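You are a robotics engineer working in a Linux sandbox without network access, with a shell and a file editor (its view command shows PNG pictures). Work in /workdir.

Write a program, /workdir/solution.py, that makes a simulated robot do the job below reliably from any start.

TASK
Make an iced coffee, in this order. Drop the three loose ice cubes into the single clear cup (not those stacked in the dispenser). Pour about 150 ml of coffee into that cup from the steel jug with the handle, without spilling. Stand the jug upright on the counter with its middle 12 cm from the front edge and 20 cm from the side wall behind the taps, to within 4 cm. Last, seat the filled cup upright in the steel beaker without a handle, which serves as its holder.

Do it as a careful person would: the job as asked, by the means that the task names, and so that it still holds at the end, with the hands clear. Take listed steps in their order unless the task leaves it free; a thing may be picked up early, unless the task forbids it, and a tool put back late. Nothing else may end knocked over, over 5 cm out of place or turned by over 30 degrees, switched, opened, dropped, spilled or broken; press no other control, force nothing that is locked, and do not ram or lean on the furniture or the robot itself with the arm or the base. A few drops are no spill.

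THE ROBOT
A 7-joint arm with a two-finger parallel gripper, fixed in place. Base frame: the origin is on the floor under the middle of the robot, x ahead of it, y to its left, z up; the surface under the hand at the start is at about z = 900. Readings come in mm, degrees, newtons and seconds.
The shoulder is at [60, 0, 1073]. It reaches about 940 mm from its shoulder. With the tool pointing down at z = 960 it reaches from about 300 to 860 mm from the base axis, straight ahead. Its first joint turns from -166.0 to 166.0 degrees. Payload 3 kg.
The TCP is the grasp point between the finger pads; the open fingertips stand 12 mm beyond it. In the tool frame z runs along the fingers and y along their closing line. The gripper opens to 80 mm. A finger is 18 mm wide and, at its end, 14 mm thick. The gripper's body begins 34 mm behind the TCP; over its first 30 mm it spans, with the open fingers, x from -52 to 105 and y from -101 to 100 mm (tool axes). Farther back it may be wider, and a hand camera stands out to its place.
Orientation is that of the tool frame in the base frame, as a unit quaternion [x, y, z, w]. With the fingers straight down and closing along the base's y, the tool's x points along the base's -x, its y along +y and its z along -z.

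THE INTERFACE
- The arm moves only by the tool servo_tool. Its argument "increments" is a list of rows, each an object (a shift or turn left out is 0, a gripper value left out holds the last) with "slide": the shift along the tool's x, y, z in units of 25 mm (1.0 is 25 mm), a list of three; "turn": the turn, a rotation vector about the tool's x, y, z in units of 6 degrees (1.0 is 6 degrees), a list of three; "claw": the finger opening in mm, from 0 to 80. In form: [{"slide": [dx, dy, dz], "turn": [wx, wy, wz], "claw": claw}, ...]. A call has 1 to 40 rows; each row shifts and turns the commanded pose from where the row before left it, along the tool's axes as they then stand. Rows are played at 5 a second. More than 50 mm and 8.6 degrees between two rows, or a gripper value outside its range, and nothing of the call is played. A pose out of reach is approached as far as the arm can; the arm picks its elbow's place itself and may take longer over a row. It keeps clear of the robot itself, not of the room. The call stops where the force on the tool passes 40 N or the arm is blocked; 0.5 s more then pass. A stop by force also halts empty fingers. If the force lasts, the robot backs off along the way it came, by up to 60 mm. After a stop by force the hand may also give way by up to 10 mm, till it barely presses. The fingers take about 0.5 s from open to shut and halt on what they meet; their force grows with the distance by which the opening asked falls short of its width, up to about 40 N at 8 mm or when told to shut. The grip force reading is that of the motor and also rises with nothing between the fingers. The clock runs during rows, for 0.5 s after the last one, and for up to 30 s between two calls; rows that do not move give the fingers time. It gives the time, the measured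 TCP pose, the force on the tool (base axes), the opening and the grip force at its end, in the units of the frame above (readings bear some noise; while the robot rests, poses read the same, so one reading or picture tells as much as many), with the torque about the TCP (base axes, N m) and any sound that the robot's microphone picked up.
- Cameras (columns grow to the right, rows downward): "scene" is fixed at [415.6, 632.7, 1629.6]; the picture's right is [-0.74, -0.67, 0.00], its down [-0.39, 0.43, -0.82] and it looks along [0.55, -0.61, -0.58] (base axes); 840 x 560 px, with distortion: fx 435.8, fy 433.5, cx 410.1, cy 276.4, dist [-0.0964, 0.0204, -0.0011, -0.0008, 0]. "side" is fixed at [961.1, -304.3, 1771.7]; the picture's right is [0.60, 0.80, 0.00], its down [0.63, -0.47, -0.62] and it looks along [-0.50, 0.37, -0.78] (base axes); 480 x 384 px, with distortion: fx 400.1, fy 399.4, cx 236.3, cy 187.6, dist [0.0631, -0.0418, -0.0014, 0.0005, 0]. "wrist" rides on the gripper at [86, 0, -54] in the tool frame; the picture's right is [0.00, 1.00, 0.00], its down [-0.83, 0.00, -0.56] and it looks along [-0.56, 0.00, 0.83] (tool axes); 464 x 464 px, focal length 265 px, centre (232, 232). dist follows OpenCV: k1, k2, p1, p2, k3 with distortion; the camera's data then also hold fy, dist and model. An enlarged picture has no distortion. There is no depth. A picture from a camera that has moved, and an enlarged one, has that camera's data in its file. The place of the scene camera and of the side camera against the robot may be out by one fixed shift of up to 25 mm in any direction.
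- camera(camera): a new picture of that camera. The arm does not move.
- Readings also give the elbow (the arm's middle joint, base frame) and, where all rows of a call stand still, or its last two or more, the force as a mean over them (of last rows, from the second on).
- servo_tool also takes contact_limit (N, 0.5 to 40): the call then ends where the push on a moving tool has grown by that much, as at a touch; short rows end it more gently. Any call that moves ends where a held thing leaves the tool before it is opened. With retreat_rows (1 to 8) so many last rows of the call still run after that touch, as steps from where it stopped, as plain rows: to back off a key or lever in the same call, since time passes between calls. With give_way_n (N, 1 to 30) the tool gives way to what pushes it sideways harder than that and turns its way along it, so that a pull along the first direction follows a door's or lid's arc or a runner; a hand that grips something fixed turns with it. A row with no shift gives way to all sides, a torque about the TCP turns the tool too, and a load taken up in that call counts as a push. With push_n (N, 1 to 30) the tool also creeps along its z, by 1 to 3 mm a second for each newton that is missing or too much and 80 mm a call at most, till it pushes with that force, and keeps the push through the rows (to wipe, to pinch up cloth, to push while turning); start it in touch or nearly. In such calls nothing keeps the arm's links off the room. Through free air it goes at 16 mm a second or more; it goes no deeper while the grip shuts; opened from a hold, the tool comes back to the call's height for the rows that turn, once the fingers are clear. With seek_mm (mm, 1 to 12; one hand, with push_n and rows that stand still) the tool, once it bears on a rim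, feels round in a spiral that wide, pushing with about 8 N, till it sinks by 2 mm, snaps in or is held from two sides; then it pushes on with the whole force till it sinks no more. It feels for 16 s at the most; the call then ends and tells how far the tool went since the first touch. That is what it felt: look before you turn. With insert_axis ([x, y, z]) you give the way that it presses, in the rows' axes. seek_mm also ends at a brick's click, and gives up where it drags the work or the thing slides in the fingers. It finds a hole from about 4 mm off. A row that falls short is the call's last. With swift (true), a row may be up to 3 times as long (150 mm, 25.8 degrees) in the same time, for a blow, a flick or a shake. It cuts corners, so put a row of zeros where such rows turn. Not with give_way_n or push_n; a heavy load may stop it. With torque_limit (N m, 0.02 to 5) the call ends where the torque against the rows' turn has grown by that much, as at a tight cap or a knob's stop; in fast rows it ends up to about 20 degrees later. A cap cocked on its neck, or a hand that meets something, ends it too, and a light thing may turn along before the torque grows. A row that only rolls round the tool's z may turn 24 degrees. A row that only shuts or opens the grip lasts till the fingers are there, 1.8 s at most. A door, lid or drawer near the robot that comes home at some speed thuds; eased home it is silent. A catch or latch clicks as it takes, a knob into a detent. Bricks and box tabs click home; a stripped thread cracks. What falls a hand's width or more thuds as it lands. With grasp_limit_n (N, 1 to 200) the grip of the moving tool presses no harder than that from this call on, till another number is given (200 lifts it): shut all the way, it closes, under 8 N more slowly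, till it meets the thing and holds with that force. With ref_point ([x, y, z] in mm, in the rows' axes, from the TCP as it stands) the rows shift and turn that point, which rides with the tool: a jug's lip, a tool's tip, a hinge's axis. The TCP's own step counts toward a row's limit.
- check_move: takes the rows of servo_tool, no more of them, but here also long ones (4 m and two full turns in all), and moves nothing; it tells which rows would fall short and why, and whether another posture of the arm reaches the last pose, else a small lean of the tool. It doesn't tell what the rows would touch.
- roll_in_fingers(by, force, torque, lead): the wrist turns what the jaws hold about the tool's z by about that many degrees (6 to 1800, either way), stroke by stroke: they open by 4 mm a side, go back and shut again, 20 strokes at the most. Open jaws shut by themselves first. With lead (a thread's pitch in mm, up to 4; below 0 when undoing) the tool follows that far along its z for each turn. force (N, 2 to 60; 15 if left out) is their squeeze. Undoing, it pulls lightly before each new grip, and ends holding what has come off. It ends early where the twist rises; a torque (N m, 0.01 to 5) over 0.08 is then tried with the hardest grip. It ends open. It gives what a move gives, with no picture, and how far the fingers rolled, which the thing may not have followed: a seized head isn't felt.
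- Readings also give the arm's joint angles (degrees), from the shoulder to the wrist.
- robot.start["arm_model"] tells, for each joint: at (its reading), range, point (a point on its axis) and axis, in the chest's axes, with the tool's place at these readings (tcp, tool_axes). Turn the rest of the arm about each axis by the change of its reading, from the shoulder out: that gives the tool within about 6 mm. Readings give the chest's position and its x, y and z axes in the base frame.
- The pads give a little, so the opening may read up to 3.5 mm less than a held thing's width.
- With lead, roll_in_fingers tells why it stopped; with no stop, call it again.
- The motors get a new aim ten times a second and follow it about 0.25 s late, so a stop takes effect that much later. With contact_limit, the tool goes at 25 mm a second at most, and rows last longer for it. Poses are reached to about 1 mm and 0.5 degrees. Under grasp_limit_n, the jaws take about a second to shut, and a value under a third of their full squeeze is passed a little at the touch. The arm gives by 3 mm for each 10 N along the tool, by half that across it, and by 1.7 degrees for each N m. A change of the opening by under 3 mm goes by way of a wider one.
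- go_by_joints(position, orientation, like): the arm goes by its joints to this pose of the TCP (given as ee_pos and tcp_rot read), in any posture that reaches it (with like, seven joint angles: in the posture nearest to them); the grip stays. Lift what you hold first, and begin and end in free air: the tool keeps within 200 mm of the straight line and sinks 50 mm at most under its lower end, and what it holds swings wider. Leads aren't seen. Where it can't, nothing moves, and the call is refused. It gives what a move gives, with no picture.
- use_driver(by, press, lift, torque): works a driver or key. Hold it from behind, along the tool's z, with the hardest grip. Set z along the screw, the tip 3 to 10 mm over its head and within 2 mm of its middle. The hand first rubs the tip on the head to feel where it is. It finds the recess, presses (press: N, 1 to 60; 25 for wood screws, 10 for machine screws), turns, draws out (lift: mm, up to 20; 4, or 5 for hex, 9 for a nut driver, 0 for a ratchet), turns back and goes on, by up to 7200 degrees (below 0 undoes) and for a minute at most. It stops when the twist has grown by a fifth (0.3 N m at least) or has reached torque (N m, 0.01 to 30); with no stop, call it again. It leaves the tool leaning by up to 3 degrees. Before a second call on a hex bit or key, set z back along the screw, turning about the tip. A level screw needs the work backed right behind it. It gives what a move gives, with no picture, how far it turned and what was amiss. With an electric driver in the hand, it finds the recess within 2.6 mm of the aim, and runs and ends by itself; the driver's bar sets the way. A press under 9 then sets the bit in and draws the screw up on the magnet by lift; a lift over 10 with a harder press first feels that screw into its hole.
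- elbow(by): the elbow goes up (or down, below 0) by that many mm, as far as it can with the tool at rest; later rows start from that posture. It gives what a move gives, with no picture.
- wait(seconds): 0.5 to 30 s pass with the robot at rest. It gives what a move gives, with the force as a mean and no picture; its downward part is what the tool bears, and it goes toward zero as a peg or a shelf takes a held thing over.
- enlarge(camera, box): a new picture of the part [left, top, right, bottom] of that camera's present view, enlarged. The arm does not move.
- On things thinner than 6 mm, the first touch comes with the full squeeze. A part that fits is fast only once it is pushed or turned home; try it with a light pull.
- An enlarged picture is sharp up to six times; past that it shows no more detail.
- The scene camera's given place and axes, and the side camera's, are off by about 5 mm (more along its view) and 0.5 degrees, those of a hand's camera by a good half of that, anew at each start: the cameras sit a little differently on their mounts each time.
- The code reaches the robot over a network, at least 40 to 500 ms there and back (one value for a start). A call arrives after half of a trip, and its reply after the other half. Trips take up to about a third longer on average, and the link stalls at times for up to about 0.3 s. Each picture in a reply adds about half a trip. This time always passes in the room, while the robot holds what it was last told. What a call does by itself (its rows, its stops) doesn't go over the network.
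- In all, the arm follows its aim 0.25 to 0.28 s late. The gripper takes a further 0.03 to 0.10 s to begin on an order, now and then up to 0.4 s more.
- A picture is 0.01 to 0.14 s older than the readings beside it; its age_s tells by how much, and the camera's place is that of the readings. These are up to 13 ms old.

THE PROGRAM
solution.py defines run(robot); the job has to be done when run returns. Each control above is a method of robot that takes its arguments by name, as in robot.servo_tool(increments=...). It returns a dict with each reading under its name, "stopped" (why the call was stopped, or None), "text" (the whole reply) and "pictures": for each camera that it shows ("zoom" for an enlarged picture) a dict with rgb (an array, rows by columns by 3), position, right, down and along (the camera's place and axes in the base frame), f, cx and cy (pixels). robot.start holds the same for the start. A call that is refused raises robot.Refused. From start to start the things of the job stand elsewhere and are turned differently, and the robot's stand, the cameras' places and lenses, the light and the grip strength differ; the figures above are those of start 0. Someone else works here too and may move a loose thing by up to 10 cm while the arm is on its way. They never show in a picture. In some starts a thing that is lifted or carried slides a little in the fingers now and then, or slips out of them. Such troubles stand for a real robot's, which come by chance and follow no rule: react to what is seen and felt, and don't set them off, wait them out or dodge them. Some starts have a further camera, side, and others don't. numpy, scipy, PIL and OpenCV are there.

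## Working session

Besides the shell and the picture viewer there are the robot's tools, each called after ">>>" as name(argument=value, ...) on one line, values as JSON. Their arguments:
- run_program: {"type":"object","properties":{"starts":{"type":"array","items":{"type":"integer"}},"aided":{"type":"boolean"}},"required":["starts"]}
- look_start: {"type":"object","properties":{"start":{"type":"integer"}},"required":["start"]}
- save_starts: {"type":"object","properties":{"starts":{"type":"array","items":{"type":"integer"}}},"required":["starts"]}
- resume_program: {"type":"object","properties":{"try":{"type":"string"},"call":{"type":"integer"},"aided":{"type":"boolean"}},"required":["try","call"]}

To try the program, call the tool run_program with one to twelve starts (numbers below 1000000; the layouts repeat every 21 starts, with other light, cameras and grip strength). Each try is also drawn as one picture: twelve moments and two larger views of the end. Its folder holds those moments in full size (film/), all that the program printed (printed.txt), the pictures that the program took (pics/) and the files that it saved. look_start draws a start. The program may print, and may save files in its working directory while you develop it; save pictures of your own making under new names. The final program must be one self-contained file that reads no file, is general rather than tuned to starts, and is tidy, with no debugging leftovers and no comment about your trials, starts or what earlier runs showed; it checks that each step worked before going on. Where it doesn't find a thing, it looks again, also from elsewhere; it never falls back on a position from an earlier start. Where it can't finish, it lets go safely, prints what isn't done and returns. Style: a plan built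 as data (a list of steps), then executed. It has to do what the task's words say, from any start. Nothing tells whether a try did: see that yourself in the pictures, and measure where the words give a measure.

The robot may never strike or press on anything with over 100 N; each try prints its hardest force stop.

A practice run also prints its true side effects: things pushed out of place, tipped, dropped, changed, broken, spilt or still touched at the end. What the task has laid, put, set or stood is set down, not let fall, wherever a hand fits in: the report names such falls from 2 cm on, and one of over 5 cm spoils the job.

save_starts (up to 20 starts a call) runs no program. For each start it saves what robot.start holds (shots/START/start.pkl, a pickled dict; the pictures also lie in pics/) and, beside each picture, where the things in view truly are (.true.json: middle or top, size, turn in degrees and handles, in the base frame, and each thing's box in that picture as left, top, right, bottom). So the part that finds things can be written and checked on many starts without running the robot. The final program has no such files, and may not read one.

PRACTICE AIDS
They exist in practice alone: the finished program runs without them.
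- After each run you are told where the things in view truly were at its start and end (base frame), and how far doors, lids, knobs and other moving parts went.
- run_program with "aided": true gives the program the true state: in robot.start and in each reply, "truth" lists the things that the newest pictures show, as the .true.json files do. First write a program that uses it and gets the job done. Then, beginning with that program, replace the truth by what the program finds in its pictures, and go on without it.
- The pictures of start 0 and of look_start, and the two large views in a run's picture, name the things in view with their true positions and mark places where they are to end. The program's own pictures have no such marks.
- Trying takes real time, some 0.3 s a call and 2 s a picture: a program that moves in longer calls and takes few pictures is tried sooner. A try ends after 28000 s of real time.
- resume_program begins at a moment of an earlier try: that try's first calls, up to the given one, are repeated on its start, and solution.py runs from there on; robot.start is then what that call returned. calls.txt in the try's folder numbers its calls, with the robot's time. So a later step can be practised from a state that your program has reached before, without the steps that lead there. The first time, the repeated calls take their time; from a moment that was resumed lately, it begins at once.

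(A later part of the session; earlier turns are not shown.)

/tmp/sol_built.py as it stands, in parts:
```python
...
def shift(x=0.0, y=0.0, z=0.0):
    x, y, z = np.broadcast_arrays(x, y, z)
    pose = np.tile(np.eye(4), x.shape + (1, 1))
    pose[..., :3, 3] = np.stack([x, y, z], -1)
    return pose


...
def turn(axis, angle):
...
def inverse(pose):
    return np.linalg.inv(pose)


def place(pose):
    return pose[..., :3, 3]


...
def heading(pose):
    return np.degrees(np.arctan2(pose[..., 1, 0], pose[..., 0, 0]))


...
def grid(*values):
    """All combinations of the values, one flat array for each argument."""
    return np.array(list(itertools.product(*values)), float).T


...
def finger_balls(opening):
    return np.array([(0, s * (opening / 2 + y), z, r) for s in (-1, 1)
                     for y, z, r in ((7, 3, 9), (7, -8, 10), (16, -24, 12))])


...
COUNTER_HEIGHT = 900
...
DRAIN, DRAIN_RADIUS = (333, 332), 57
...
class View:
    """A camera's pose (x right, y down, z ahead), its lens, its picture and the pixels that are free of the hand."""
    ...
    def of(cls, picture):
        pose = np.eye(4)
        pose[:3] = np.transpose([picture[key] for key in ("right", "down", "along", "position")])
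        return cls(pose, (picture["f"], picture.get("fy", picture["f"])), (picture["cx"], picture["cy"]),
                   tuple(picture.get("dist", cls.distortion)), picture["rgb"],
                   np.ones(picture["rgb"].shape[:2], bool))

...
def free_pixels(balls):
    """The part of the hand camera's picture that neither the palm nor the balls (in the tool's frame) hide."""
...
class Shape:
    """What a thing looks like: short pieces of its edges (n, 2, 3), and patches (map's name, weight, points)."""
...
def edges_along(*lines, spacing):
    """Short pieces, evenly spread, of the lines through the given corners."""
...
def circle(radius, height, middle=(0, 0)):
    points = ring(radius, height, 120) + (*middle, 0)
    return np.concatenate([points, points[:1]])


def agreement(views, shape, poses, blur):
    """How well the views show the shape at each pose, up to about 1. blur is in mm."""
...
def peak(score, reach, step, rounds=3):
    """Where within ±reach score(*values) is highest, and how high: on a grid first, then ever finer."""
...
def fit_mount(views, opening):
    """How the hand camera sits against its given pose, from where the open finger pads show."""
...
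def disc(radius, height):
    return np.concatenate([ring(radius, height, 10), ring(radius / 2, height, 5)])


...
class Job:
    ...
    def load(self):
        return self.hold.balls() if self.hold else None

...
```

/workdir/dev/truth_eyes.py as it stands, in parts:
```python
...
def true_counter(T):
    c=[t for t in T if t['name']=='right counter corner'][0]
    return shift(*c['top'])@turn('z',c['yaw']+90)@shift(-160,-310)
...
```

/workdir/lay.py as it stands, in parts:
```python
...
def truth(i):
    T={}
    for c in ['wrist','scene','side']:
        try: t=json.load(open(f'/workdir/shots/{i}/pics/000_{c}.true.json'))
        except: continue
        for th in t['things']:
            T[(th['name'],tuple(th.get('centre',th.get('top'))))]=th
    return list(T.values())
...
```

```bash
cd /workdir; cat src/h_job.py
```

```text
# ---------------------------------------------------------------- the job

JUG_GOAL = (120, 200)
SURVEY_SPOTS = [(170, 440), (160, 200), (400, 420), (560, 470), (520, 700), (330, 560)]
HEIGHTS = {"cube": CUBE_HEIGHT, "cup": CUP_HEIGHT, "jug": JUG_HEIGHT, "beaker": BEAKER_HEIGHT}
ML_PER_NEWTON, ML_PER_DEGREE = 102, 9.5
HARD_POUR = 10


class Job:
    """The steps of the job. Each may be begun anew after a trouble, and goes on from what is already done."""

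    def __init__(self, robot):
        self.robot = robot
        self.world = World(None, unseen=TALLEST)
        self.driver = Driver(robot, self.world)
        self.mount = np.eye(4)
        self.survey_views = []
        self.hold = None
        self.way_out = []
        self.full_weight, self.poured = None, 0.0

    # ------------------------------------------------------------ looking

    def load(self):
        return self.hold.balls() if self.hold else None

    def free_of_hand(self, past_load=True):
        balls = finger_balls(self.driver.opening)
        return free_pixels(np.concatenate([balls, self.load()]) if self.hold and past_load else balls)

    def picture(self, past_load=True):
        view = View.of(self.robot.camera(camera="wrist")["pictures"]["wrist"])
        view.pose, view.free = view.pose @ self.mount, self.free_of_hand(past_load)
        return view

    def look_at(self, point, distance, radius, earlier=()):
        """A picture that shows the circle round the point, taken from elsewhere than the earlier ones."""
        poses, cost = viewpoints_with(point, self.hold.grip) if self.carries_vessel() else viewpoints(point, distance)
        cameras = poses @ CAMERA_IN_TOOL
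        circles = apply(inverse(cameras), point + np.concatenate([ring(radius, 0, 12), ring(radius / 2, 0, 4)]))
        cost = cost + 8 * (1 - View(np.eye(4), free=self.free_of_hand()).shows(circles).mean(-1))
        for view in earlier:
            cost = cost + 3 * np.exp(-(length(place(cameras) - place(view.pose)) / 110) ** 2)
        best = np.argsort(cost)[:240]
        self.travel(Ways(poses[best, None], cost[best], self.driver.opening, self.load()))
        return self.picture()

    def survey(self, cubes):
        """Find the counter, then the loose things on it."""
        world = self.world
        if world.counter is None:
            world.counter = guess_counter([View.of(picture) for picture in self.robot.start["pictures"].values()])
        for spot in SURVEY_SPOTS:
            self.survey_views.append(self.look_at(place(world.standing(*spot)), 400, 110, self.survey_views))
        world.counter = fit_counter(self.survey_views, world.counter)
        world.things = []
        for kind, count in (("beaker", 1), ("jug", 1), ("cup", 1), ("cube", cubes)):
            found = search(self.survey_views, world, kind)[:count]
            if len(found) < count:
                raise Trouble(f"a {kind} isn't to be seen")
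            world.things += [Thing(kind, pose) for pose in found]
        world.unseen = 0

    def confirm(self, view, thing):
        """Correct the thing's place by a picture. Gives how far it was out, or None if it isn't there."""
        pose = fit_thing(view, self.world, thing)
        if pose is None:
            return None
        error, thing.pose = length(place(pose) - place(thing.pose)), pose
        return error

    def find_again(self, thing):
        """Look for a thing from several sides, first round the place where it was."""
        world, views = self.world, []
        around = place(thing.pose) * (1, 1, 0) + (0, 0, COUNTER_HEIGHT + HEIGHTS[thing.kind] / 2)
        world.unseen = TALLEST
        for points in ([around] * 3, [place(world.standing(*spot)) for spot in SURVEY_SPOTS]):
            for point in points:
                views.append(self.look_at(point, 370, 120, views))
            found = search(views, world, thing.kind, without=thing)
            if found:
                thing.pose, world.unseen = found[0], 0
                return
        raise Trouble(f"the {thing.kind} isn't to be seen")

    def inspect(self, thing):
        """Measure a thing from close by, and find it again if it has been moved."""
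        for _ in range(3):
            view = self.look_at(place(thing.pose @ shift(z=HEIGHTS[thing.kind])), 210, 60)
            if self.confirm(view, thing) is not None:
                return
            self.find_again(thing)
        raise Trouble(f"the {thing.kind} isn't where it seemed to be")

    def expect(self, thing, tolerance=12):
        """A last look before the hand closes in, if enough of the thing is in sight."""
        view = self.picture()
        if view.shows(apply(thing.pose, outline(thing.kind))).mean() > 0.3:
            error = self.confirm(view, thing)
            if error is None or error > tolerance:
                raise Trouble(f"the {thing.kind} is no longer where it was")

    def measure_hold(self):
        """See how the vessel sits in the fingers now."""
        view = self.picture(past_load=False)
        grip = fit_grip(view, self.driver.pose, self.hold)
        if grip is None:
            raise NoWay(f"the {self.hold.thing.kind} doesn't sit in the fingers as it should")
        self.hold.grip = grip

    # ------------------------------------------------------------ holding

    def carries_vessel(self):
        return self.hold is not None and self.hold.thing.kind != "cube"

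    def travel(self, ways):
        way = self.driver.travel(ways, STEADY if self.carries_vessel() else SWIFT)
        self.check_hold()
        return way

    def has_lost_hold(self):
        if not self.hold:
            return False
        least, most = GRIPS[self.hold.thing.kind].widths
        return not least < self.driver.opening < most

    def check_hold(self):
        if self.has_lost_hold():
            raise Trouble(f"the {self.hold.thing.kind} isn't in the fingers")

    def leave(self):
        """Go back out of the narrow place that the hand is in."""
        way_out, self.way_out = self.way_out, []
        if len(way_out):
            self.driver.move(way_out, SLOW if self.carries_vessel() else STEADY)

    def take(self, thing, prospects=0.0):
        """Grip a thing and lift it. prospects is, for each grip, what it will cost in the steps to come."""
        driver, grips = self.driver, GRIPS[thing.kind]
        driver.set_opening(grips.opening)
        way = self.travel(ways_to_take(thing, prospects))
        self.expect(thing)
        before, there = ways_to_take(thing).keys[way]
        self.way_out = [before]
        driver.move(line(before, there, 4)[0], STEADY)
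        driver.move(there, FEELING, contact_limit=3.5)
        self.expect(thing, 6)
        driver.set_opening(0, grasp_limit_n=grips.squeeze)
        self.world.things.remove(thing)
        self.hold = Hold(thing, inverse(thing.pose) @ driver.pose)
        self.check_hold()
        driver.move(line(there, before, STANDOFF)[grips.lift - 1], SLOW)
        self.check_hold()
        self.way_out = []

    def let_go(self, opening=None):
        """Open the fingers. Gives the thing, as standing under the place where it was held."""
        hold, self.hold = self.hold, None
        pose = self.driver.pose @ inverse(hold.grip)
        hold.thing.pose = shift(*place(pose)[:2], COUNTER_HEIGHT) @ turn("z", heading(pose))
        self.driver.set_opening(opening or GRIPS[hold.thing.kind].opening)
        return hold.thing

    def set_down(self, keys, slack=25):
        """Lower the held thing until it is borne, no more than slack above its place, and let go of it."""
        driver = self.driver
        above, there, clear = keys
        self.way_out = [above]
        driver.move(above, SLOW)
        touched = driver.play(shift(z=-15) @ there, FEELING, contact_limit=4)
        self.check_hold()
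        if not touched or place(driver.pose)[2] > place(there)[2] + slack:
            raise Trouble(f"the {self.hold.thing.kind} doesn't come to rest at its place")
        self.way_out = [clear]
        self.world.things.append(self.let_go())
        self.leave()

    def put_aside(self):
        """Set the held thing down where it came from, or else at a free place."""
        thing = self.hold.thing
        places = np.concatenate([thing.pose[None], free_places(self.world, thing, JUG_GOAL)])
        poses = (places[:, None] @ turn("z", np.arange(0, 360, 60))).reshape(-1, 4, 4)
        ways = ways_to_set(self.hold, poses, length(place(poses) - place(thing.pose)) / 150)
        self.set_down(ways.keys[self.travel(ways)])

    def recover(self, trouble):
        """After a trouble: note a lost load, get the hand into the clear, and give up a grip that leads nowhere."""
        if self.has_lost_hold():
            self.world.things.append(self.let_go())
        self.leave()
        if self.hold and isinstance(trouble, NoWay):
            self.put_aside()

    # ------------------------------------------------------------ the steps

    def drop_cube(self):
        driver, cup = self.driver, self.world.one("cup")
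        if not self.hold:
            cubes = [thing for thing in self.world.things if thing.kind == "cube"]
            cube = min(cubes, key=lambda cube: driver.rate(ways_to_take(cube)).min())
            self.inspect(cube)
            self.take(cube)
        self.inspect(cup)
        way = self.travel(ways_to_drop(self.hold, cup))
        self.expect(cup)
        before, there = ways_to_drop(self.hold, cup).keys[way]
        self.way_out = [before]
        driver.move(line(before, there, 2), SLOW)
        self.expect(cup)
        self.check_hold()
        self.let_go(30)
        self.leave()

    def jug_costs(self, ways_with, among):
        """For each of the jug's grips, the least cost of the ways that ways_with(hold) gives."""
        costs = np.full(len(JUG_GRIPS.poses), np.inf)
        for k in among:
            costs[k] = self.driver.prospect(ways_with(Hold(self.world.one("jug"), JUG_GRIPS.poses[k])))
        return costs

    def better_places(self, thing, turns, cost):
        """Free poses for the thing, and what cost() would be with the thing at each."""
        home, poses, costs = thing.pose, free_places(self.world, thing, JUG_GOAL, turns), []
        for thing.pose in poses:
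            costs.append(cost() + length(place(thing.pose) - place(home)) / 300)
        thing.pose = home
        return poses, np.array(costs)

    def shift_thing(self, thing, poses, costs):
        best = np.argsort(costs)[:40]
        self.inspect(thing)
        self.take(thing)
        ways = ways_to_set(self.hold, poses[best], 2 * costs[best])
        self.set_down(ways.keys[self.travel(ways)])
        self.inspect(thing)

    def take_jug_to_pour(self):
        """Take the jug by a grip that serves to the end; first shift the cup or the jug if there is no room."""
        jug, cup = self.world.one("jug"), self.world.one("cup")

        def taking():
            return self.driver.rate(ways_to_take(jug))

        def pours(among):
            return self.jug_costs(lambda hold: ways_to_pour(hold, cup), among)

        standing = self.jug_costs(lambda hold: ways_to_stand(hold, self.world, JUG_GOAL), POURING_GRIPS)
        for shifts in range(3):
            self.inspect(jug)
            handling = taking() + standing
            pouring_here = pours(np.argsort(handling)[:20])
            if (handling + pouring_here).min() < HARD_POUR or shifts == 2:
                return self.take(jug, standing + pouring_here)
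            poses, costs = self.better_places(cup, (0,), lambda: min(handling + pours(np.argsort(handling)[:4])))
            if costs.min() < HARD_POUR:
                turns = turn("z", np.arange(0, 360, 45))
                self.shift_thing(cup, (poses[:, None] @ turns).reshape(-1, 4, 4), np.repeat(costs, len(turns)))
            else:
                rest = standing + np.minimum(pours(POURING_GRIPS), HARD_POUR)
                self.shift_thing(jug, *self.better_places(jug, range(0, 360, 60), lambda: min(taking() + rest)))

    def pour(self, amount):
        driver = self.driver
        if self.hold and self.hold.thing.kind != "jug":
            self.put_aside()
        if not self.hold:
            self.take_jug_to_pour()
        if self.full_weight is None:
            self.full_weight = driver.weigh(20)
        cup = self.world.one("cup")
        self.inspect(cup)
        way = self.travel(ways_to_pour(self.hold, cup))
        self.measure_hold()
        self.expect(cup)
        keys = ways_to_pour(self.hold, cup).keys[way]
        over_cup = keys[0] @ inverse(pouring(0) @ self.hold.grip)
        self.way_out = keys[2::-1]
        driver.move(keys[:3], SLOW)
        self.measure_hold()
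        self.expect(cup, 6)
        angle = POUR_FROM
        while True:
            self.poured = (self.full_weight - driver.weigh(2 if self.poured < amount - 55 else 10)) * ML_PER_NEWTON
            self.check_hold()
            if self.poured > amount - 5 or angle >= POUR_LIMIT:
                break
            angle += min(4, 0.8 * (amount - self.poured) / ML_PER_DEGREE)
            driver.move(over_cup @ pouring(angle) @ self.hold.grip, FEELING)
            self.way_out = over_cup @ pouring(np.linspace(angle, 0, 12)[1:]) @ self.hold.grip
            driver.weigh(1.5)
        self.leave()
        self.poured = (self.full_weight - driver.weigh(15)) * ML_PER_NEWTON
        print(f"poured {self.poured:.0f} ml")
        if self.poured < amount - 18:
            raise Trouble("too little coffee has been poured")

    def stand_jug(self, goal):
        if not self.hold:
            self.inspect(self.world.one("jug"))
            standing = self.jug_costs(lambda hold: ways_to_stand(hold, self.world, goal), range(len(JUG_GRIPS.poses)))
            self.take(self.world.one("jug"), standing)
        jug, way = self.hold.thing, self.travel(ways_to_stand(self.hold, self.world, goal))
        self.measure_hold()
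        self.set_down(ways_to_stand(self.hold, self.world, goal).keys[way])
        self.inspect(jug)
        if length(self.world.on_counter(place(jug.pose @ shift(JUG_MIDDLE / 2)))[:2] - goal) > 25:
            raise Trouble("the jug stands beside its place")

    def seat_cup(self):
        beaker = self.world.one("beaker")
        if not self.hold:
            cup = self.world.one("cup")
            self.inspect(beaker)
            self.inspect(cup)
            one_side = CUP_GRIPS.poses[:len(CUP_GRIPS.poses) // len(CUP_SIDES)]
            seating = [self.driver.prospect(ways_to_seat(Hold(cup, grip), beaker)) for grip in one_side]
            self.take(cup, np.tile(seating, len(CUP_SIDES)))
        self.inspect(beaker)
        way = self.travel(ways_to_seat(self.hold, beaker))
        self.measure_hold()
        self.expect(beaker)
        cup = self.hold.thing
        self.set_down(ways_to_seat(self.hold, beaker).keys[way], slack=12)
        cup.pose = cup.pose @ shift(z=BEAKER_SEAT)
        self.inspect(cup)

    def give_up(self):
        pass


# ---------------------------------------------------------------- the plan

@dataclass
class Step:
    what: str
    action: callable
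    arguments: tuple = ()


COFFEE_ML, CUBES, ATTEMPTS = 150, 3, 5
PLAN = [
    Step("find the things", Job.survey, (CUBES,)),
    *[Step(f"drop ice cube {number + 1} into the cup", Job.drop_cube) for number in range(CUBES)],
    Step("pour the coffee", Job.pour, (COFFEE_ML,)),
    Step("stand the jug at its place", Job.stand_jug, (JUG_GOAL,)),
    Step("seat the cup in the beaker", Job.seat_cup),
]


def carry_out(job, step):
    trouble = None
    for _ in range(ATTEMPTS):
        try:
            if trouble:
                job.recover(trouble)
            step.action(job, *step.arguments)
            return True
        except (Trouble, job.robot.Refused) as error:
            trouble = error
            print(f"{step.what}: {trouble}")
    return False


def run(robot):
    job = Job(robot)
    for number, step in enumerate(PLAN):
        if not carry_out(job, step):
            job.give_up()
            print("not done:", "; ".join(left.what for left in PLAN[number:]))
            return
        print("done:", step.what)
```

```bash
cd /workdir; cat ds.py lg.py b4.py dev/log.py dev/truth_eyes.py build.py lib.py; cat fake.py
```

```text
import lib,lg,pickle,os,numpy as np
m=lib.module(); globals().update({k:v for k,v in vars(m).items() if k[0]!='_'}); np.set_printoptions(precision=2,suppress=True,linewidth=200)
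exec(open('dev/truth_eyes.py').read().split('STATE={}')[0])
try: MOUNTS=pickle.load(open('/workdir/mounts.pkl','rb'))
except: MOUNTS={}
def run_data(d):
    L=lg.load(d)
    if d not in MOUNTS:
        MOUNTS[d]=fit_mount([lg.view(m,e) for e in L['log'][:3]],L['log'][0]['opening']); pickle.dump(MOUNTS,open('/workdir/mounts.pkl','wb'))
    L['mount']=MOUNTS[d]; return L
def view_of(L,e):
    v=lg.view(m,e); v.pose=v.pose@L['mount']; return v
H={'cube':19,'cup':118,'jug':110,'beaker':88}
def cases(kind,near=260,runs=None,share=0.8):
    for d in runs or lg.runs():
        L=run_data(d)
        for i,e in enumerate(L['log']):
            for t in e['truth']:
                if NAMES[t['name']]==kind and t['foot_top_z'][0]<901.5 and t['tilt']<3 and e['held']!=kind:
                    p=true_pose(t); top=p@shift(z=H[kind])
                    if length(place(top)-place(e['pose']))<near:
                        v=view_of(L,e)
                        if v.shows(apply(top,ring(40 if kind!='cube' else 12,0,24))).mean()>=share: yield (d,i,e['who'][0]),v,p
import pickle,glob,numpy as np,cv2
def load(d): return pickle.load(open(f'/workdir/runs/{d}/log.pkl','rb'))
def img(e): return cv2.imdecode(e['png'],1)
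def bgr(e): return img(e)[...,::-1].copy()
def runs(): return sorted(f.split('/')[-2] for f in glob.glob('/workdir/runs/*/log.pkl') if f.split('/')[-2][:3] not in('020','021','017'))
def view(m,e):
    return m.View(e['pose'].copy(),e['focus'],e['centre'],rgb=img(e),free=np.unpackbits(e['free']).reshape(464,464).astype(bool))
from ds import *
import sys,time
rng=np.random.default_rng(0)
for kind in sys.argv[1:]:
    R=[];N=[];tags=[];t0=time.time()
    for tag,v,p in cases(kind,290,share=.3):
        q,s=fit_near([v],kind,shift(*rng.uniform(-8,8,2))@p@turn('z',rng.uniform(-10,10)),15,TURNS[kind])
        R.append((length(place(q)-place(p)),abs(wrap(heading(q)-heading(p),90 if kind=='cube' else 360))*(TURNS[kind]>0),s)); tags.append(tag)
        for _ in range(2):
            g=p@turn('z',rng.uniform(0,360))@shift(rng.uniform(40,100)); g[:3,:3]=p[:3,:3]
            if v.shows(apply(g,ring(40 if kind!='cube' else 10,H[kind],24))).mean()>.3:
                q,s=fit_near([v],kind,g,15,TURNS[kind]); N.append((s,tag))
    R=np.array(R); print(kind,len(R),'err',np.percentile(R[:,0],[50,90,99,100]),'yaw',np.percentile(R[:,1],[50,90,99,100]),'score',np.percentile(R[:,2],[0,1,5,50]),'neg',np.percentile([n[0] for n in N],[50,90,99,100]),'t',round((time.time()-t0)/len(R)/3,2))
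    print('  worst',[(tags[k],R[k].round(2).tolist()) for k in set(np.argsort(-R[:,0]-R[:,1]/4)[:3])|set(np.argsort(R[:,2])[:3])]); print('  neg',[(round(float(a),2),b) for a,b in sorted(N)[-3:]])

# ======== dev only: logging
import pickle,time,sys
NAMES={'ice cube':'cube','plastic cup':'cup','steel milk jug':'jug','steel beaker':'beaker'}
STATE=globals().setdefault('STATE',{}); LOG=[]; MOVES=[]
class Tap:
    def __init__(s,r): s.r=r; s.start=r.start; s.Refused=r.Refused; s.last=r.start; s.n=0
    def __getattr__(s,k):
        def f(**kw):
            s.last=getattr(s.r,k)(**kw); s.n+=1
            if s.last.get('stopped') and 'as much as was asked' not in s.last['stopped']: print('   STOP call',s.n,s.last['stopped'][:110])
            if s.last.get('heard'): MOVES.append(('heard',s.n,s.last['heard']))
            if k=='wait': MOVES.append(('wait',s.n,kw['seconds'],s.last['mean force'],s.last['torque'],s.last['opening']))
            return s.last
        return f
_picture=Job.picture
def picture(self,*a,**k):
    v=_picture(self,*a,**k); r=self.robot.last; v.truth=[t for t in r.get('truth',[]) if t['name'] in NAMES]
    fr=sys._getframe(1); who=[]
    while fr and len(who)<4: who.append(fr.f_code.co_name); fr=fr.f_back
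    if v.rgb is not None:
        LOG.append(dict(n=self.robot.n,who=who,png=cv2.imencode('.png',v.rgb)[1],pose=v.pose@inverse(self.mount),mount=self.mount,focus=v.focus,centre=v.centre,free=np.packbits(v.free),truth=v.truth,tool=self.driver.pose,opening=self.driver.opening,
          held=self.hold and self.hold.thing.kind,grip=self.hold and self.hold.grip,things=[(t.kind,t.pose) for t in self.world.things],counter=self.world.counter,time=r.get('time')))
    return v
Job.picture=picture
_play=Driver.play
def play(self,keys,pace,**o):
    K=np.concatenate([self.pose[None],np.reshape(keys,(-1,4,4))]); P=np.concatenate(list(eased_chunks(K,pace))); Q,ok=self.arm.follow(self.joints,P[None]); q0=self.joints
    s=_play(self,keys,pace,**o); d=np.abs(Q[0,-1]-self.joints).max()
    MOVES.append(('move',self.robot.n,q0,Q[0],self.joints,gap_between(self.pose,K[-1]),s,self.opening))
    if not s and (d>10 or not ok[0]): print('   joints off call',self.robot.n,ok[0],Q[0,-1].round(),self.joints.round())
    return s
Driver.play=play
_run=run
def run(robot):
    r=Tap(robot); STATE['robot']=r; t=time.process_time()
    try: _run(r)
    finally:
        print('cpu',round(time.process_time()-t),'pictures',len(LOG))
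        if LOG: pickle.dump(dict(log=LOG,moves=MOVES,start={k:v for k,v in robot.start.items() if k!='pictures'}),open('log.pkl','wb'))

# ======== dev only: perception by truth
import pickle,sys,time
NAMES={'ice cube':'cube','plastic cup':'cup','steel milk jug':'jug','steel beaker':'beaker'}
def true_pose(t):
    k=NAMES[t['name']]; c=t['centre']; z=t.get('foot_top_z',[900])[0]
    if k=='jug': return shift(c[0],c[1],z)@turn('z',t['yaw']+180)@shift(18)
    return shift(c[0],c[1],z)@turn('z',t['yaw'])
def true_counter(T):
    c=[t for t in T if t['name']=='right counter corner'][0]
    return shift(*c['top'])@turn('z',c['yaw']+90)@shift(-160,-310)
STATE={}
def guess_counter(views): return true_counter(STATE['robot'].start['truth'])
def fit_counter(views,pose): return pose
def search(views,world,kind,without=None):
    out=[]
    for v in views[::-1]:
        for t in v.truth:
            if NAMES.get(t['name'])==kind and t['foot_top_z'][0]<903 and (kind=='cube' or t['tilt']<10):
                p=true_pose(t)
                if all(length(place(p)-place(q))>12 for q in out+[o.pose for o in world.things if o is not without and o.kind==kind]): out.append(p)
    return out
def fit_thing(view,world,thing):
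    for t in view.truth:
        if NAMES.get(t['name'])==thing.kind:
            p=true_pose(t)
            if length(place(p)-place(thing.pose))<15:
                p[2,3]=thing.pose[2,3]; return p
    print('   not confirmed',thing.kind,place(thing.pose).round(),[t['centre'] for t in view.truth if NAMES.get(t['name'])==thing.kind])

def outline(kind): return ring({'cube':10,'cup':43,'jug':34,'beaker':42}[kind],HEIGHTS[kind],24)
def fit_grip(view,tool,hold):
    p=tool@inverse(hold.grip); c=place(p@(shift(-18,0,55) if hold.thing.kind=='jug' else shift(0,0,59)))
    for t in view.truth:
        if NAMES.get(t['name'])==hold.thing.kind:
            e=p[:3,:3].T@(np.array(t['centre'])-c)
            if length(e)>5 or abs(tilt(p)-t['tilt'])>3: print('   in hand',hold.thing.kind,e.round(),'tilt',round(tilt(p)),t['tilt'])
    return hold.grip
import sys,lib
s=lib.source()+''.join(open(f'dev/{n}.py').read() for n in sys.argv[1:])
open('solution.py','w').write(s); print(len(s.splitlines()),'lines')
import glob,types,sys
def source(upto='z'):
    return ''.join(open(f).read() for f in sorted(glob.glob('/workdir/src/*.py')) if f.split('/')[-1][0]<=upto)
def module(upto='z'):
    m=types.ModuleType('sol'); sys.modules['sol']=m; src=source(upto); open('/tmp/sol_built.py','w').write(src); exec(compile(src,'/tmp/sol_built.py','exec'),m.__dict__); return m
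import sys,pickle,numpy as np,lib,types,copy,time
from lay import truth
from scipy.spatial.transform import Rotation as Rot
def mod():
    m=types.ModuleType('sol'); sys.modules['sol']=m; src=lib.source()+open('dev/truth_eyes.py').read()+open('dev/log.py').read(); open('/tmp/f.py','w').write(src); exec(compile(src,'/tmp/f.py','exec'),m.__dict__); return m
class Fake:
    class Refused(Exception): pass
    def __init__(s,S,i,jit=0):
        s.S=S; s.start=pickle.load(open(f'shots/{i}/start.pkl','rb')); s.arm=S.Arm(s.start); s.q=np.array(s.start['joint angles'],float); s.T=s.arm.tool(s.q); s.op=80; s.t=0
        T=truth(i); s.start['truth']=T; s.th=[[S.NAMES[t['name']],S.true_pose(t),t['name']] for t in T if t['name'] in S.NAMES]; s.held=None; s.ml=0; s.rooms=[]; s.w=S.World(S.true_counter(T)); s.info=[]
        rng=np.random.default_rng(jit)
        if jit:
            for t in s.th:
                for _ in range(50):
                    p=S.shift(*rng.uniform(-70,70,2))@t[1]@S.turn('z',rng.uniform(0,360)); s.w.things=[S.Thing(o[0],o[1]) for o in s.th if o is not t]
                    B=np.array([(x,0,20,r) for x,r,_,_ in S.CYLINDERS[t[0]]]); u=s.w.on_counter(S.place(p))
                    if s.w.clearance(p[None],B,worktop=False)[0]>15 and u[0]>(60 if t[0]=='cube' else 85) and np.hypot(*p[:2,3])<max(np.hypot(*t[1][:2,3])+20,880): t[1]=p; break
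            s.w.things=[]
    def rep(s,**k):
        S=s.S; tr=[]
        for t in s.th:
            p=s.T@s.g if t is s.held else t[1]; c=S.place(p@S.shift(-18 if t[0]=='jug' else 0,0,S.HEIGHTS[t[0]]/2))
            tr.append(dict(name=t[2],centre=c,yaw=S.heading(p)+(180 if t[0]=='jug' else 0),tilt=S.tilt(p),foot_top_z=[p[2,3]]))
        return dict(time=s.t,ee_pos=S.place(s.T),tcp_rot=Rot.from_matrix(s.T[:3,:3]).as_quat(),opening=s.op,stopped=None,truth=tr,torque=[0,0,0],**{'joint angles':s.q})|k
    def camera(s,camera):
        c=s.T@s.S.CAMERA_IN_TOOL; r=s.rep(); r['pictures']={'wrist':dict(right=c[:3,0],down=c[:3,1],along=c[:3,2],position=c[:3,3],f=265.4,cx=232,cy=232,rgb=np.zeros((2,2,3),np.uint8))}; return r
    def wait(s,seconds):
        s.t+=seconds
        if s.held and s.held[0]=='jug': s.ml=max(s.ml,(s.S.tilt(s.T@s.g)-53)*9)
        return s.rep(**{'mean force':[0,0,{'jug':-4.5+s.ml/102,'cup':-1.9,'cube':-.08,None:0}[s.held and s.held[0]]]})
    def servo_tool(s,increments,contact_limit=None,**k):
        S=s.S; assert len(increments)<=40; s.t+=.6; Q=[]; stop=None
        for r in increments:
            s.t+=.2
            if 'claw' in r:
                s.op=r['claw']
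                if s.op==0:
                    t=min([t for t in s.th if t[1][2,3]<905],key=lambda t:S.length(S.place(t[1]@S.shift(z=S.HEIGHTS[t[0]]))-S.place(s.T))); s.held=t; s.g=S.inverse(s.T)@t[1]; s.op={'cube':20,'jug':15 if np.hypot(*(S.inverse(t[1])@s.T)[:2,3])>45 else 2,'cup':2.3}[t[0]]
                    s.info.append(f"{t[0][:3]}{180-S.tilt(s.T):.0f}")
                elif s.held: s.held[1]=s.T@s.g; s.held=None
                continue
            assert np.linalg.norm(r['slide'])<=2 and np.linalg.norm(r['turn'])*6<=8.6
            s.T=s.T@S.at(np.multiply(r['slide'],25))@S.turned(np.radians(np.multiply(r['turn'],6))); s.q,ok=s.arm.solve(s.q,s.T,4); Q.append(s.q)
            if not ok: s.T=s.arm.tool(s.q); stop='short'; break
            if contact_limit and s.held and (s.T@s.g)[2,3]<(926 if s.held[0]=='cup' and any(t[0]=='beaker' and np.hypot(*(t[1]-s.T@s.g)[:2,3])<9 for t in s.th) else 900): stop='as much as was asked'; break
        if Q:
            Q=np.array(Q); s.w.things=[S.Thing(t[0],t[1]) for t in s.th if t is not s.held and t[1][2,3]<905]
            a=s.w.arm_clearance(s.arm,Q).min(); s.w.things=[]
            s.rooms.append((a,s.w.clearance(s.arm.tool(Q),S.HAND_BALLS).min(),-s.arm.strain(Q).max(),-abs(Q[:,2]).max()))
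        return s.rep(stopped=stop)
if __name__=='__main__':
    import io,contextlib
    for a in sys.argv[1:]:
        i,j=(list(map(int,a.split(':')))+[0])[:2]; S=mod(); f=Fake(S,i,j); o=io.StringIO(); S.pickle=types.SimpleNamespace(dump=lambda *a:0)
        with contextlib.redirect_stdout(o): S.run(f)
        L=o.getvalue().splitlines(); print(a,'t',round(f.t),L[-1],'rooms',np.min(f.rooms,0).round(1),' '.join(f.info),[l[:70] for l in L[:-1] if not l.startswith(('done','poured'))][:3],flush=True)
```

View /workdir/v/top_raw.png

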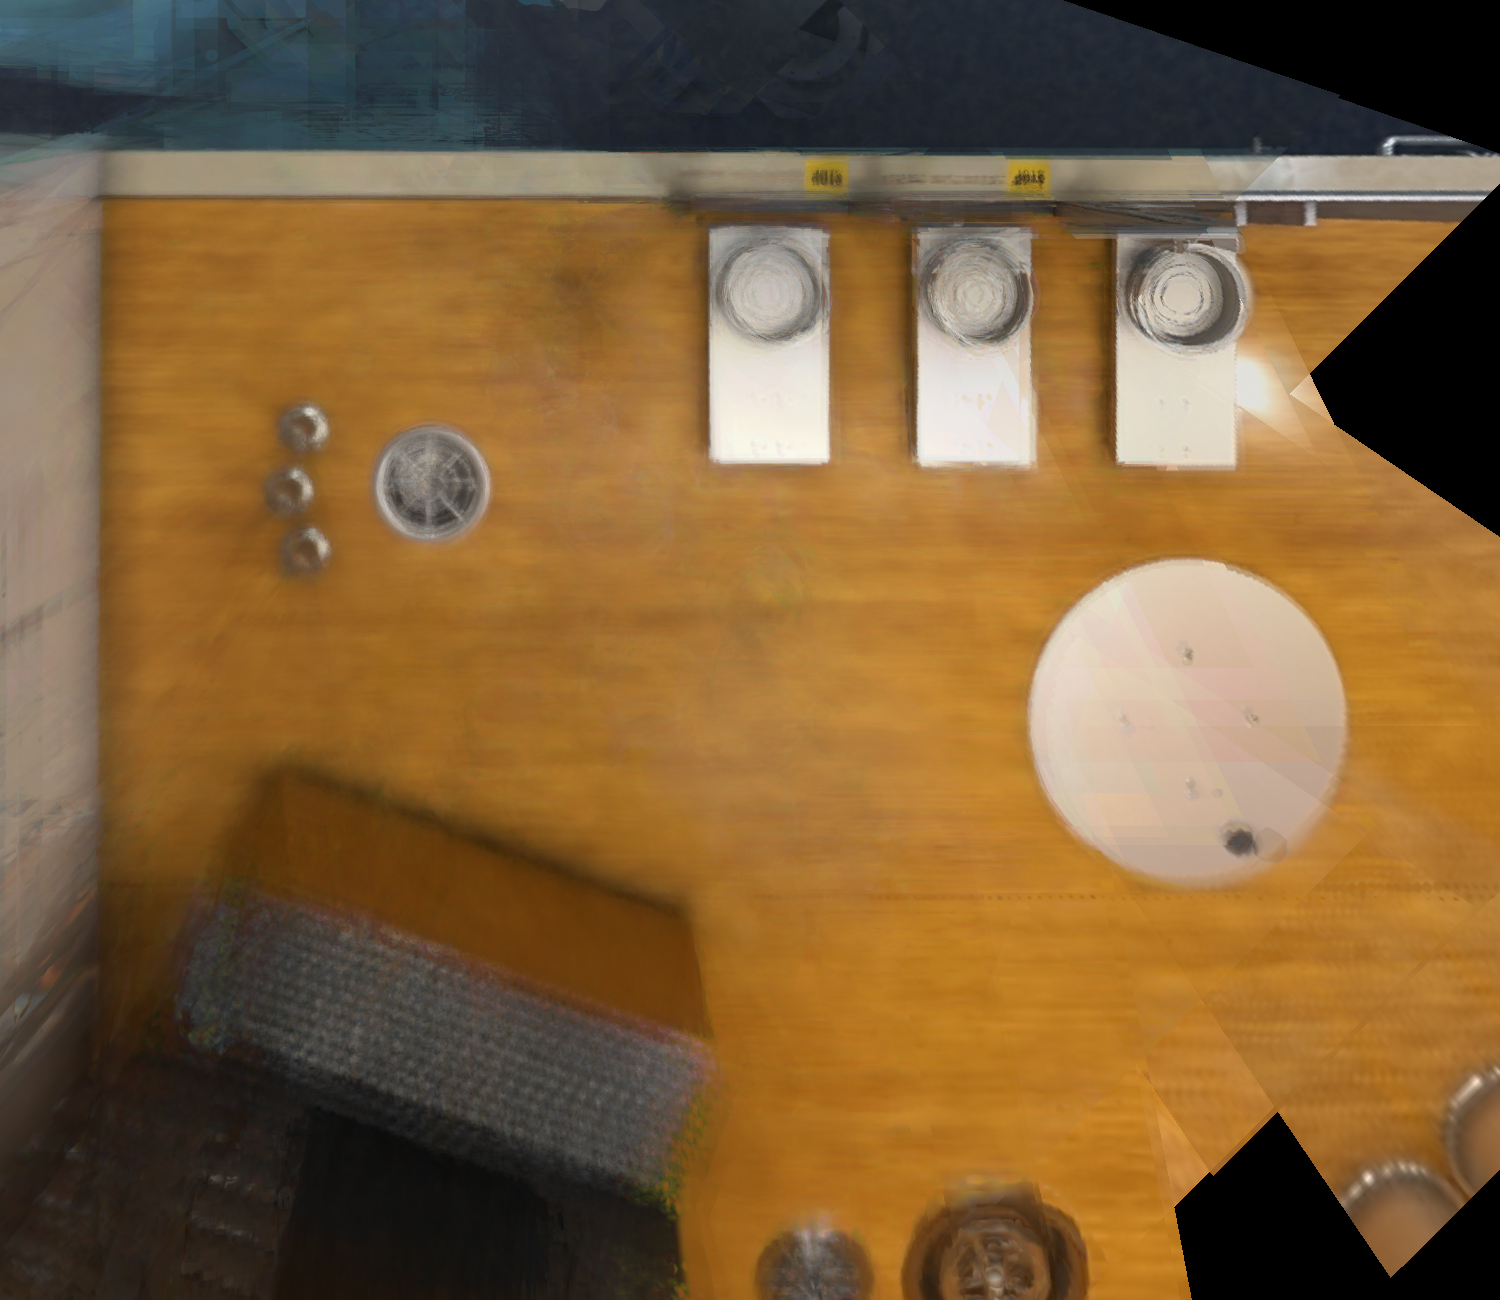

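```bash
cd /workdir; cat lay.py; cat mont.py; ls shots/3 shots/3/pics; python3 - <<'E'
import pickle,cv2,numpy as np
rows=[]
for i in (1,4,8,13):
    s=pickle.load(open(f'shots/{i}/start.pkl','rb')); P=s['pictures']
    r=[cv2.resize(P[k]['rgb'],None,fx=280/P[k]['rgb'].shape[0],fy=280/P[k]['rgb'].shape[0],interpolation=cv2.INTER_AREA) if k in P else np.zeros((280,350,3),np.uint8) for k in ('scene','wrist','side')]
    r=np.hstack(r); rows.append(np.pad(r,((0,0),(0,max(0,1100-r.shape[1])),(0,0)))[:,:1100])
cv2.imwrite('v/s.png',np.vstack(rows)[...,::-1])
E
```

```text
import json,pickle,glob,numpy as np
def truth(i):
    T={}
    for c in ['wrist','scene','side']:
        try: t=json.load(open(f'/workdir/shots/{i}/pics/000_{c}.true.json'))
        except: continue
        for th in t['things']:
            T[(th['name'],tuple(th.get('centre',th.get('top'))))]=th
    return list(T.values())
def frame(things):
    c=[t for t in things if t['name']=='right counter corner'][0]
    a=np.radians(c['yaw']+90); R=np.array([[np.cos(a),-np.sin(a)],[np.sin(a),np.cos(a)]])
    o=np.array(c['top'][:2])-R@np.array([160,310])
    return o,a,R
if __name__=='__main__':
  for i in range(21):
    s=pickle.load(open(f'shots/{i}/start.pkl','rb'))
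    T=truth(i); o,a,R=frame(T)
    f=lambda p:tuple(int(round(x)) for x in R.T@(np.array(p[:2])-o))
    g=lambda n:[t for t in T if t['name']==n]
    j=g('steel milk jug')[0]
    print(i,'yaw',round(np.degrees(a)),'base',f([0,0]),'tcp',f(s['ee_pos']),'ice',[f(t['centre']) for t in g('ice cube')],'cup',f(g('plastic cup')[0]['centre']),round(np.hypot(*g('plastic cup')[0]['centre'][:2])),'bk',f(g('steel beaker')[0]['centre']),round(np.hypot(*g('steel beaker')[0]['centre'][:2])),'jug',f(j['centre']),round((j['yaw']-np.degrees(a)+180)%360-180), 'cam',f(s['pictures']['scene']['position']))
import sys,cv2,numpy as np
def montage(ims,cols,out=None,labels=None):
    h=max(i.shape[0] for i in ims); w=max(i.shape[1] for i in ims)
    rows=(len(ims)+cols-1)//cols
    M=np.zeros((rows*h,cols*w,3),np.uint8)
    for k,i in enumerate(ims):
        if i.ndim==2: i=cv2.cvtColor(i,cv2.COLOR_GRAY2BGR)
        r,c=divmod(k,cols); M[r*h:r*h+i.shape[0],c*w:c*w+i.shape[1]]=i
        if labels: cv2.putText(M,str(labels[k]),(c*w+4,r*h+18),0,0.6,(0,255,0),2)
    if out: cv2.imwrite(out,M)
    return M
if __name__=='__main__':
    out=sys.argv[1]; cols=int(sys.argv[2]); sc=float(sys.argv[3]); fs=sys.argv[4:]
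    ims=[cv2.resize(cv2.imread(f),None,fx=sc,fy=sc,interpolation=cv2.INTER_AREA if sc<1 else cv2.INTER_CUBIC) for f in fs]
    montage(ims,cols,out,[f.replace('shots/','').replace('/pics','').replace('.png','')[-22:] for f in fs])
shots/3:
pics
start.pkl

shots/3/pics:
000_scene.json
000_scene.png
000_scene.true.json
000_side.json
000_side.png
000_side.true.json
000_wrist.json
000_wrist.png
000_wrist.true.json
```

View /workdir/v/s.png

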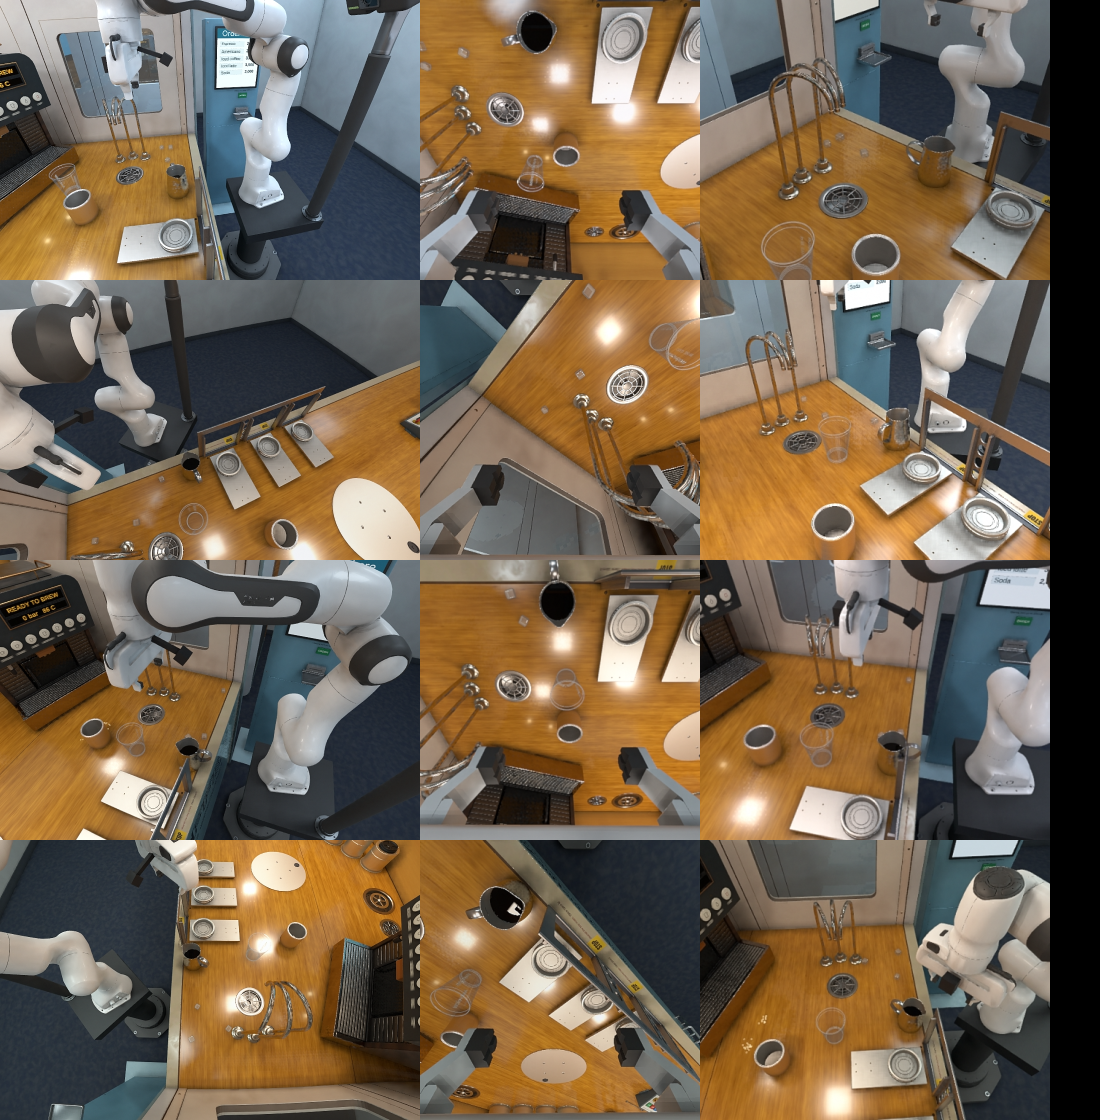

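```bash
cd /workdir; cat > c1.py <<'E'
from ds import *
from lay import truth
import sys,time
def counter_shape():
    trays=[[(200,y,16),(305,y,16),(305,y+118,16),(200,y+118,16)] for y in (608,811,1014)]
    edges=edges_along([(0,0,0),(0,560,0)],[(46,560,0),(46,0,0),(800,0,0)],circle(DRAIN_RADIUS,2,DRAIN),circle(160,3,(572,1087)),*trays,spacing=25)
    x,y=grid(range(75,640,70),range(35,1200,70))
    bare=(np.hypot(x-DRAIN[0],y-DRAIN[1])>75)&(np.hypot(x-572,y-1087)>180)&((x>330)|(y<580))
    wood=np.stack([x,y,0*x],-1)[bare]
    beyond=np.concatenate([grid((-150,-60,20),range(40,1200,80),(0,)).T,grid(range(60,800,80),(0,),(30,120)).T])
    on_top=np.concatenate([grid((150,270),(667,870,1073),(16,)).T,disc(35,0)+(*DRAIN,0),disc(130,0)+(572,1087,0)])
    return Shape(edges,(("wood",1,wood),("wood",-0.6,beyond),("wood",-0.6,on_top)))
COUNTER=counter_shape()
print(len(COUNTER.edges),[len(p[2]) for p in COUNTER.patches])
def guess_counter(views):
    def counter(x,y,angle): return turn('z',angle)@shift(x+300,y-550,COUNTER_HEIGHT)
    best,score=peak(lambda *v:agreement(views,COUNTER,counter(*v),25),(200,400,180),(40,40,5),1)
    return counter(*best),score
def fit_counter(views,pose):
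    for blur in (12,5,2):
        def moved(x,y,angle): return pose@shift(300,400)@turn('z',angle)@shift(x-300,y-400)
        best,score=peak(lambda *v:agreement(views,COUNTER,moved(*v),blur),(4*blur,4*blur,.6*blur),(blur,blur,.15*blur),2)
        pose=moved(*best)
    return pose,score
def err(p,t):
    e=inverse(t@shift(200,300))@p@shift(200,300); return (*place(e)[:2],heading(e))
if __name__=='__main__':
  for i in range(int(sys.argv[1]),int(sys.argv[2])):
    s=pickle.load(open(f'shots/{i}/start.pkl','rb')); t=true_counter(truth(i)); t0=time.time()
    V={k:View.of(p) for k,p in s['pictures'].items()}
    mt=fit_mount([V['wrist']],s['opening']); V['wrist'].pose=V['wrist'].pose@mt; V['wrist'].free=free_pixels(finger_balls(80))
    p,sc=guess_counter([V['wrist'],V['scene']]); q,s2=fit_counter([V['wrist']],p)
    print(i,np.array(err(p,t)).round(1),round(sc,2),np.array(err(q,t)).round(1),round(s2,2),round(time.time()-t0,1),flush=True)
E
OMP_NUM_THREADS=1 python3 c1.py 0 11 > /tmp/o1 & OMP_NUM_THREADS=1 python3 c1.py 11 22; wait; cat /tmp/o1
```

```text
168 [98, 65, 36]
11 [-10.   0.   0.] 1.46 [ 3.7 -3.9  0.3] 1.64 1.3
12 [-0.3 -0.1 -0. ] 1.37 [ 2.7 -1.1 -0.2] 1.5 1.2
13 [10.2 -0.1  0. ] 1.4 [ 4.5 -4.9  0.4] 1.65 1.2
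14 [-10. -10.   0.] 1.4 [ 3.1 -4.4  0.6] 1.52 1.2
15 [-10.  10.   0.] 1.43 [ 0.5 -1.4 -0. ] 1.26 1.2
16 [20.5  4.7 -2.5] 1.43 [ 2.3  0.1 -0.1] 1.62 1.2
17 [ -0.3 -20.3  -0. ] 1.4 [-3.5  1.5  0. ] 1.54 1.2
18 [ 10. -20.   0.] 1.46 [-2.  -1.8  0. ] 1.71 1.2
19 [0. 0. 0.] 1.36 [-0.6  1.1  0.1] 1.62 1.4
20 [-20.   0.   0.] 1.43 [6.7 0.7 1.1] 1.41 1.3
21 [ 10. -10.   0.] 1.3 [ 0.4 -4.7  0.4] 1.56 1.4
168 [98, 65, 36]
0 [10. 10.  0.] 1.5 [ 3.9 -2.1  0.2] 1.66 1.3
1 [0. 0. 0.] 1.38 [ 2.1 -4.5  0.8] 1.46 1.2
2 [ 9.5 -6.1  2.5] 1.47 [ 1.5  1.  -0.3] 1.67 1.3
3 [10.2 -0.1 -0. ] 1.43 [-2.1  0.7  0.4] 1.71 1.4
4 [  4.9 -18.2   2.5] 1.46 [ 3.  -0.7 -0.3] 1.61 1.3
5 [ 10. -10.   0.] 1.48 [ 2.4 -1.6  0.1] 1.65 1.3
6 [0. 0. 0.] 1.22 [ 2.  -6.2  0.5] 1.59 1.2
7 [-10. -30.   0.] 1.14 [-1.3  4.4 -0.2] 1.21 1.3
8 [ 0. 10.  0.] 1.3 [ 4.7 -0.5  0.3] 1.53 1.4
9 [ -3.1 -10.5   2.5] 1.39 [4.1 2.  0.4] 1.56 1.4
10 [ 0.4 -9.9 -0. ] 1.41 [ 1.4 -3.4 -0.2] 1.58 1.4
```

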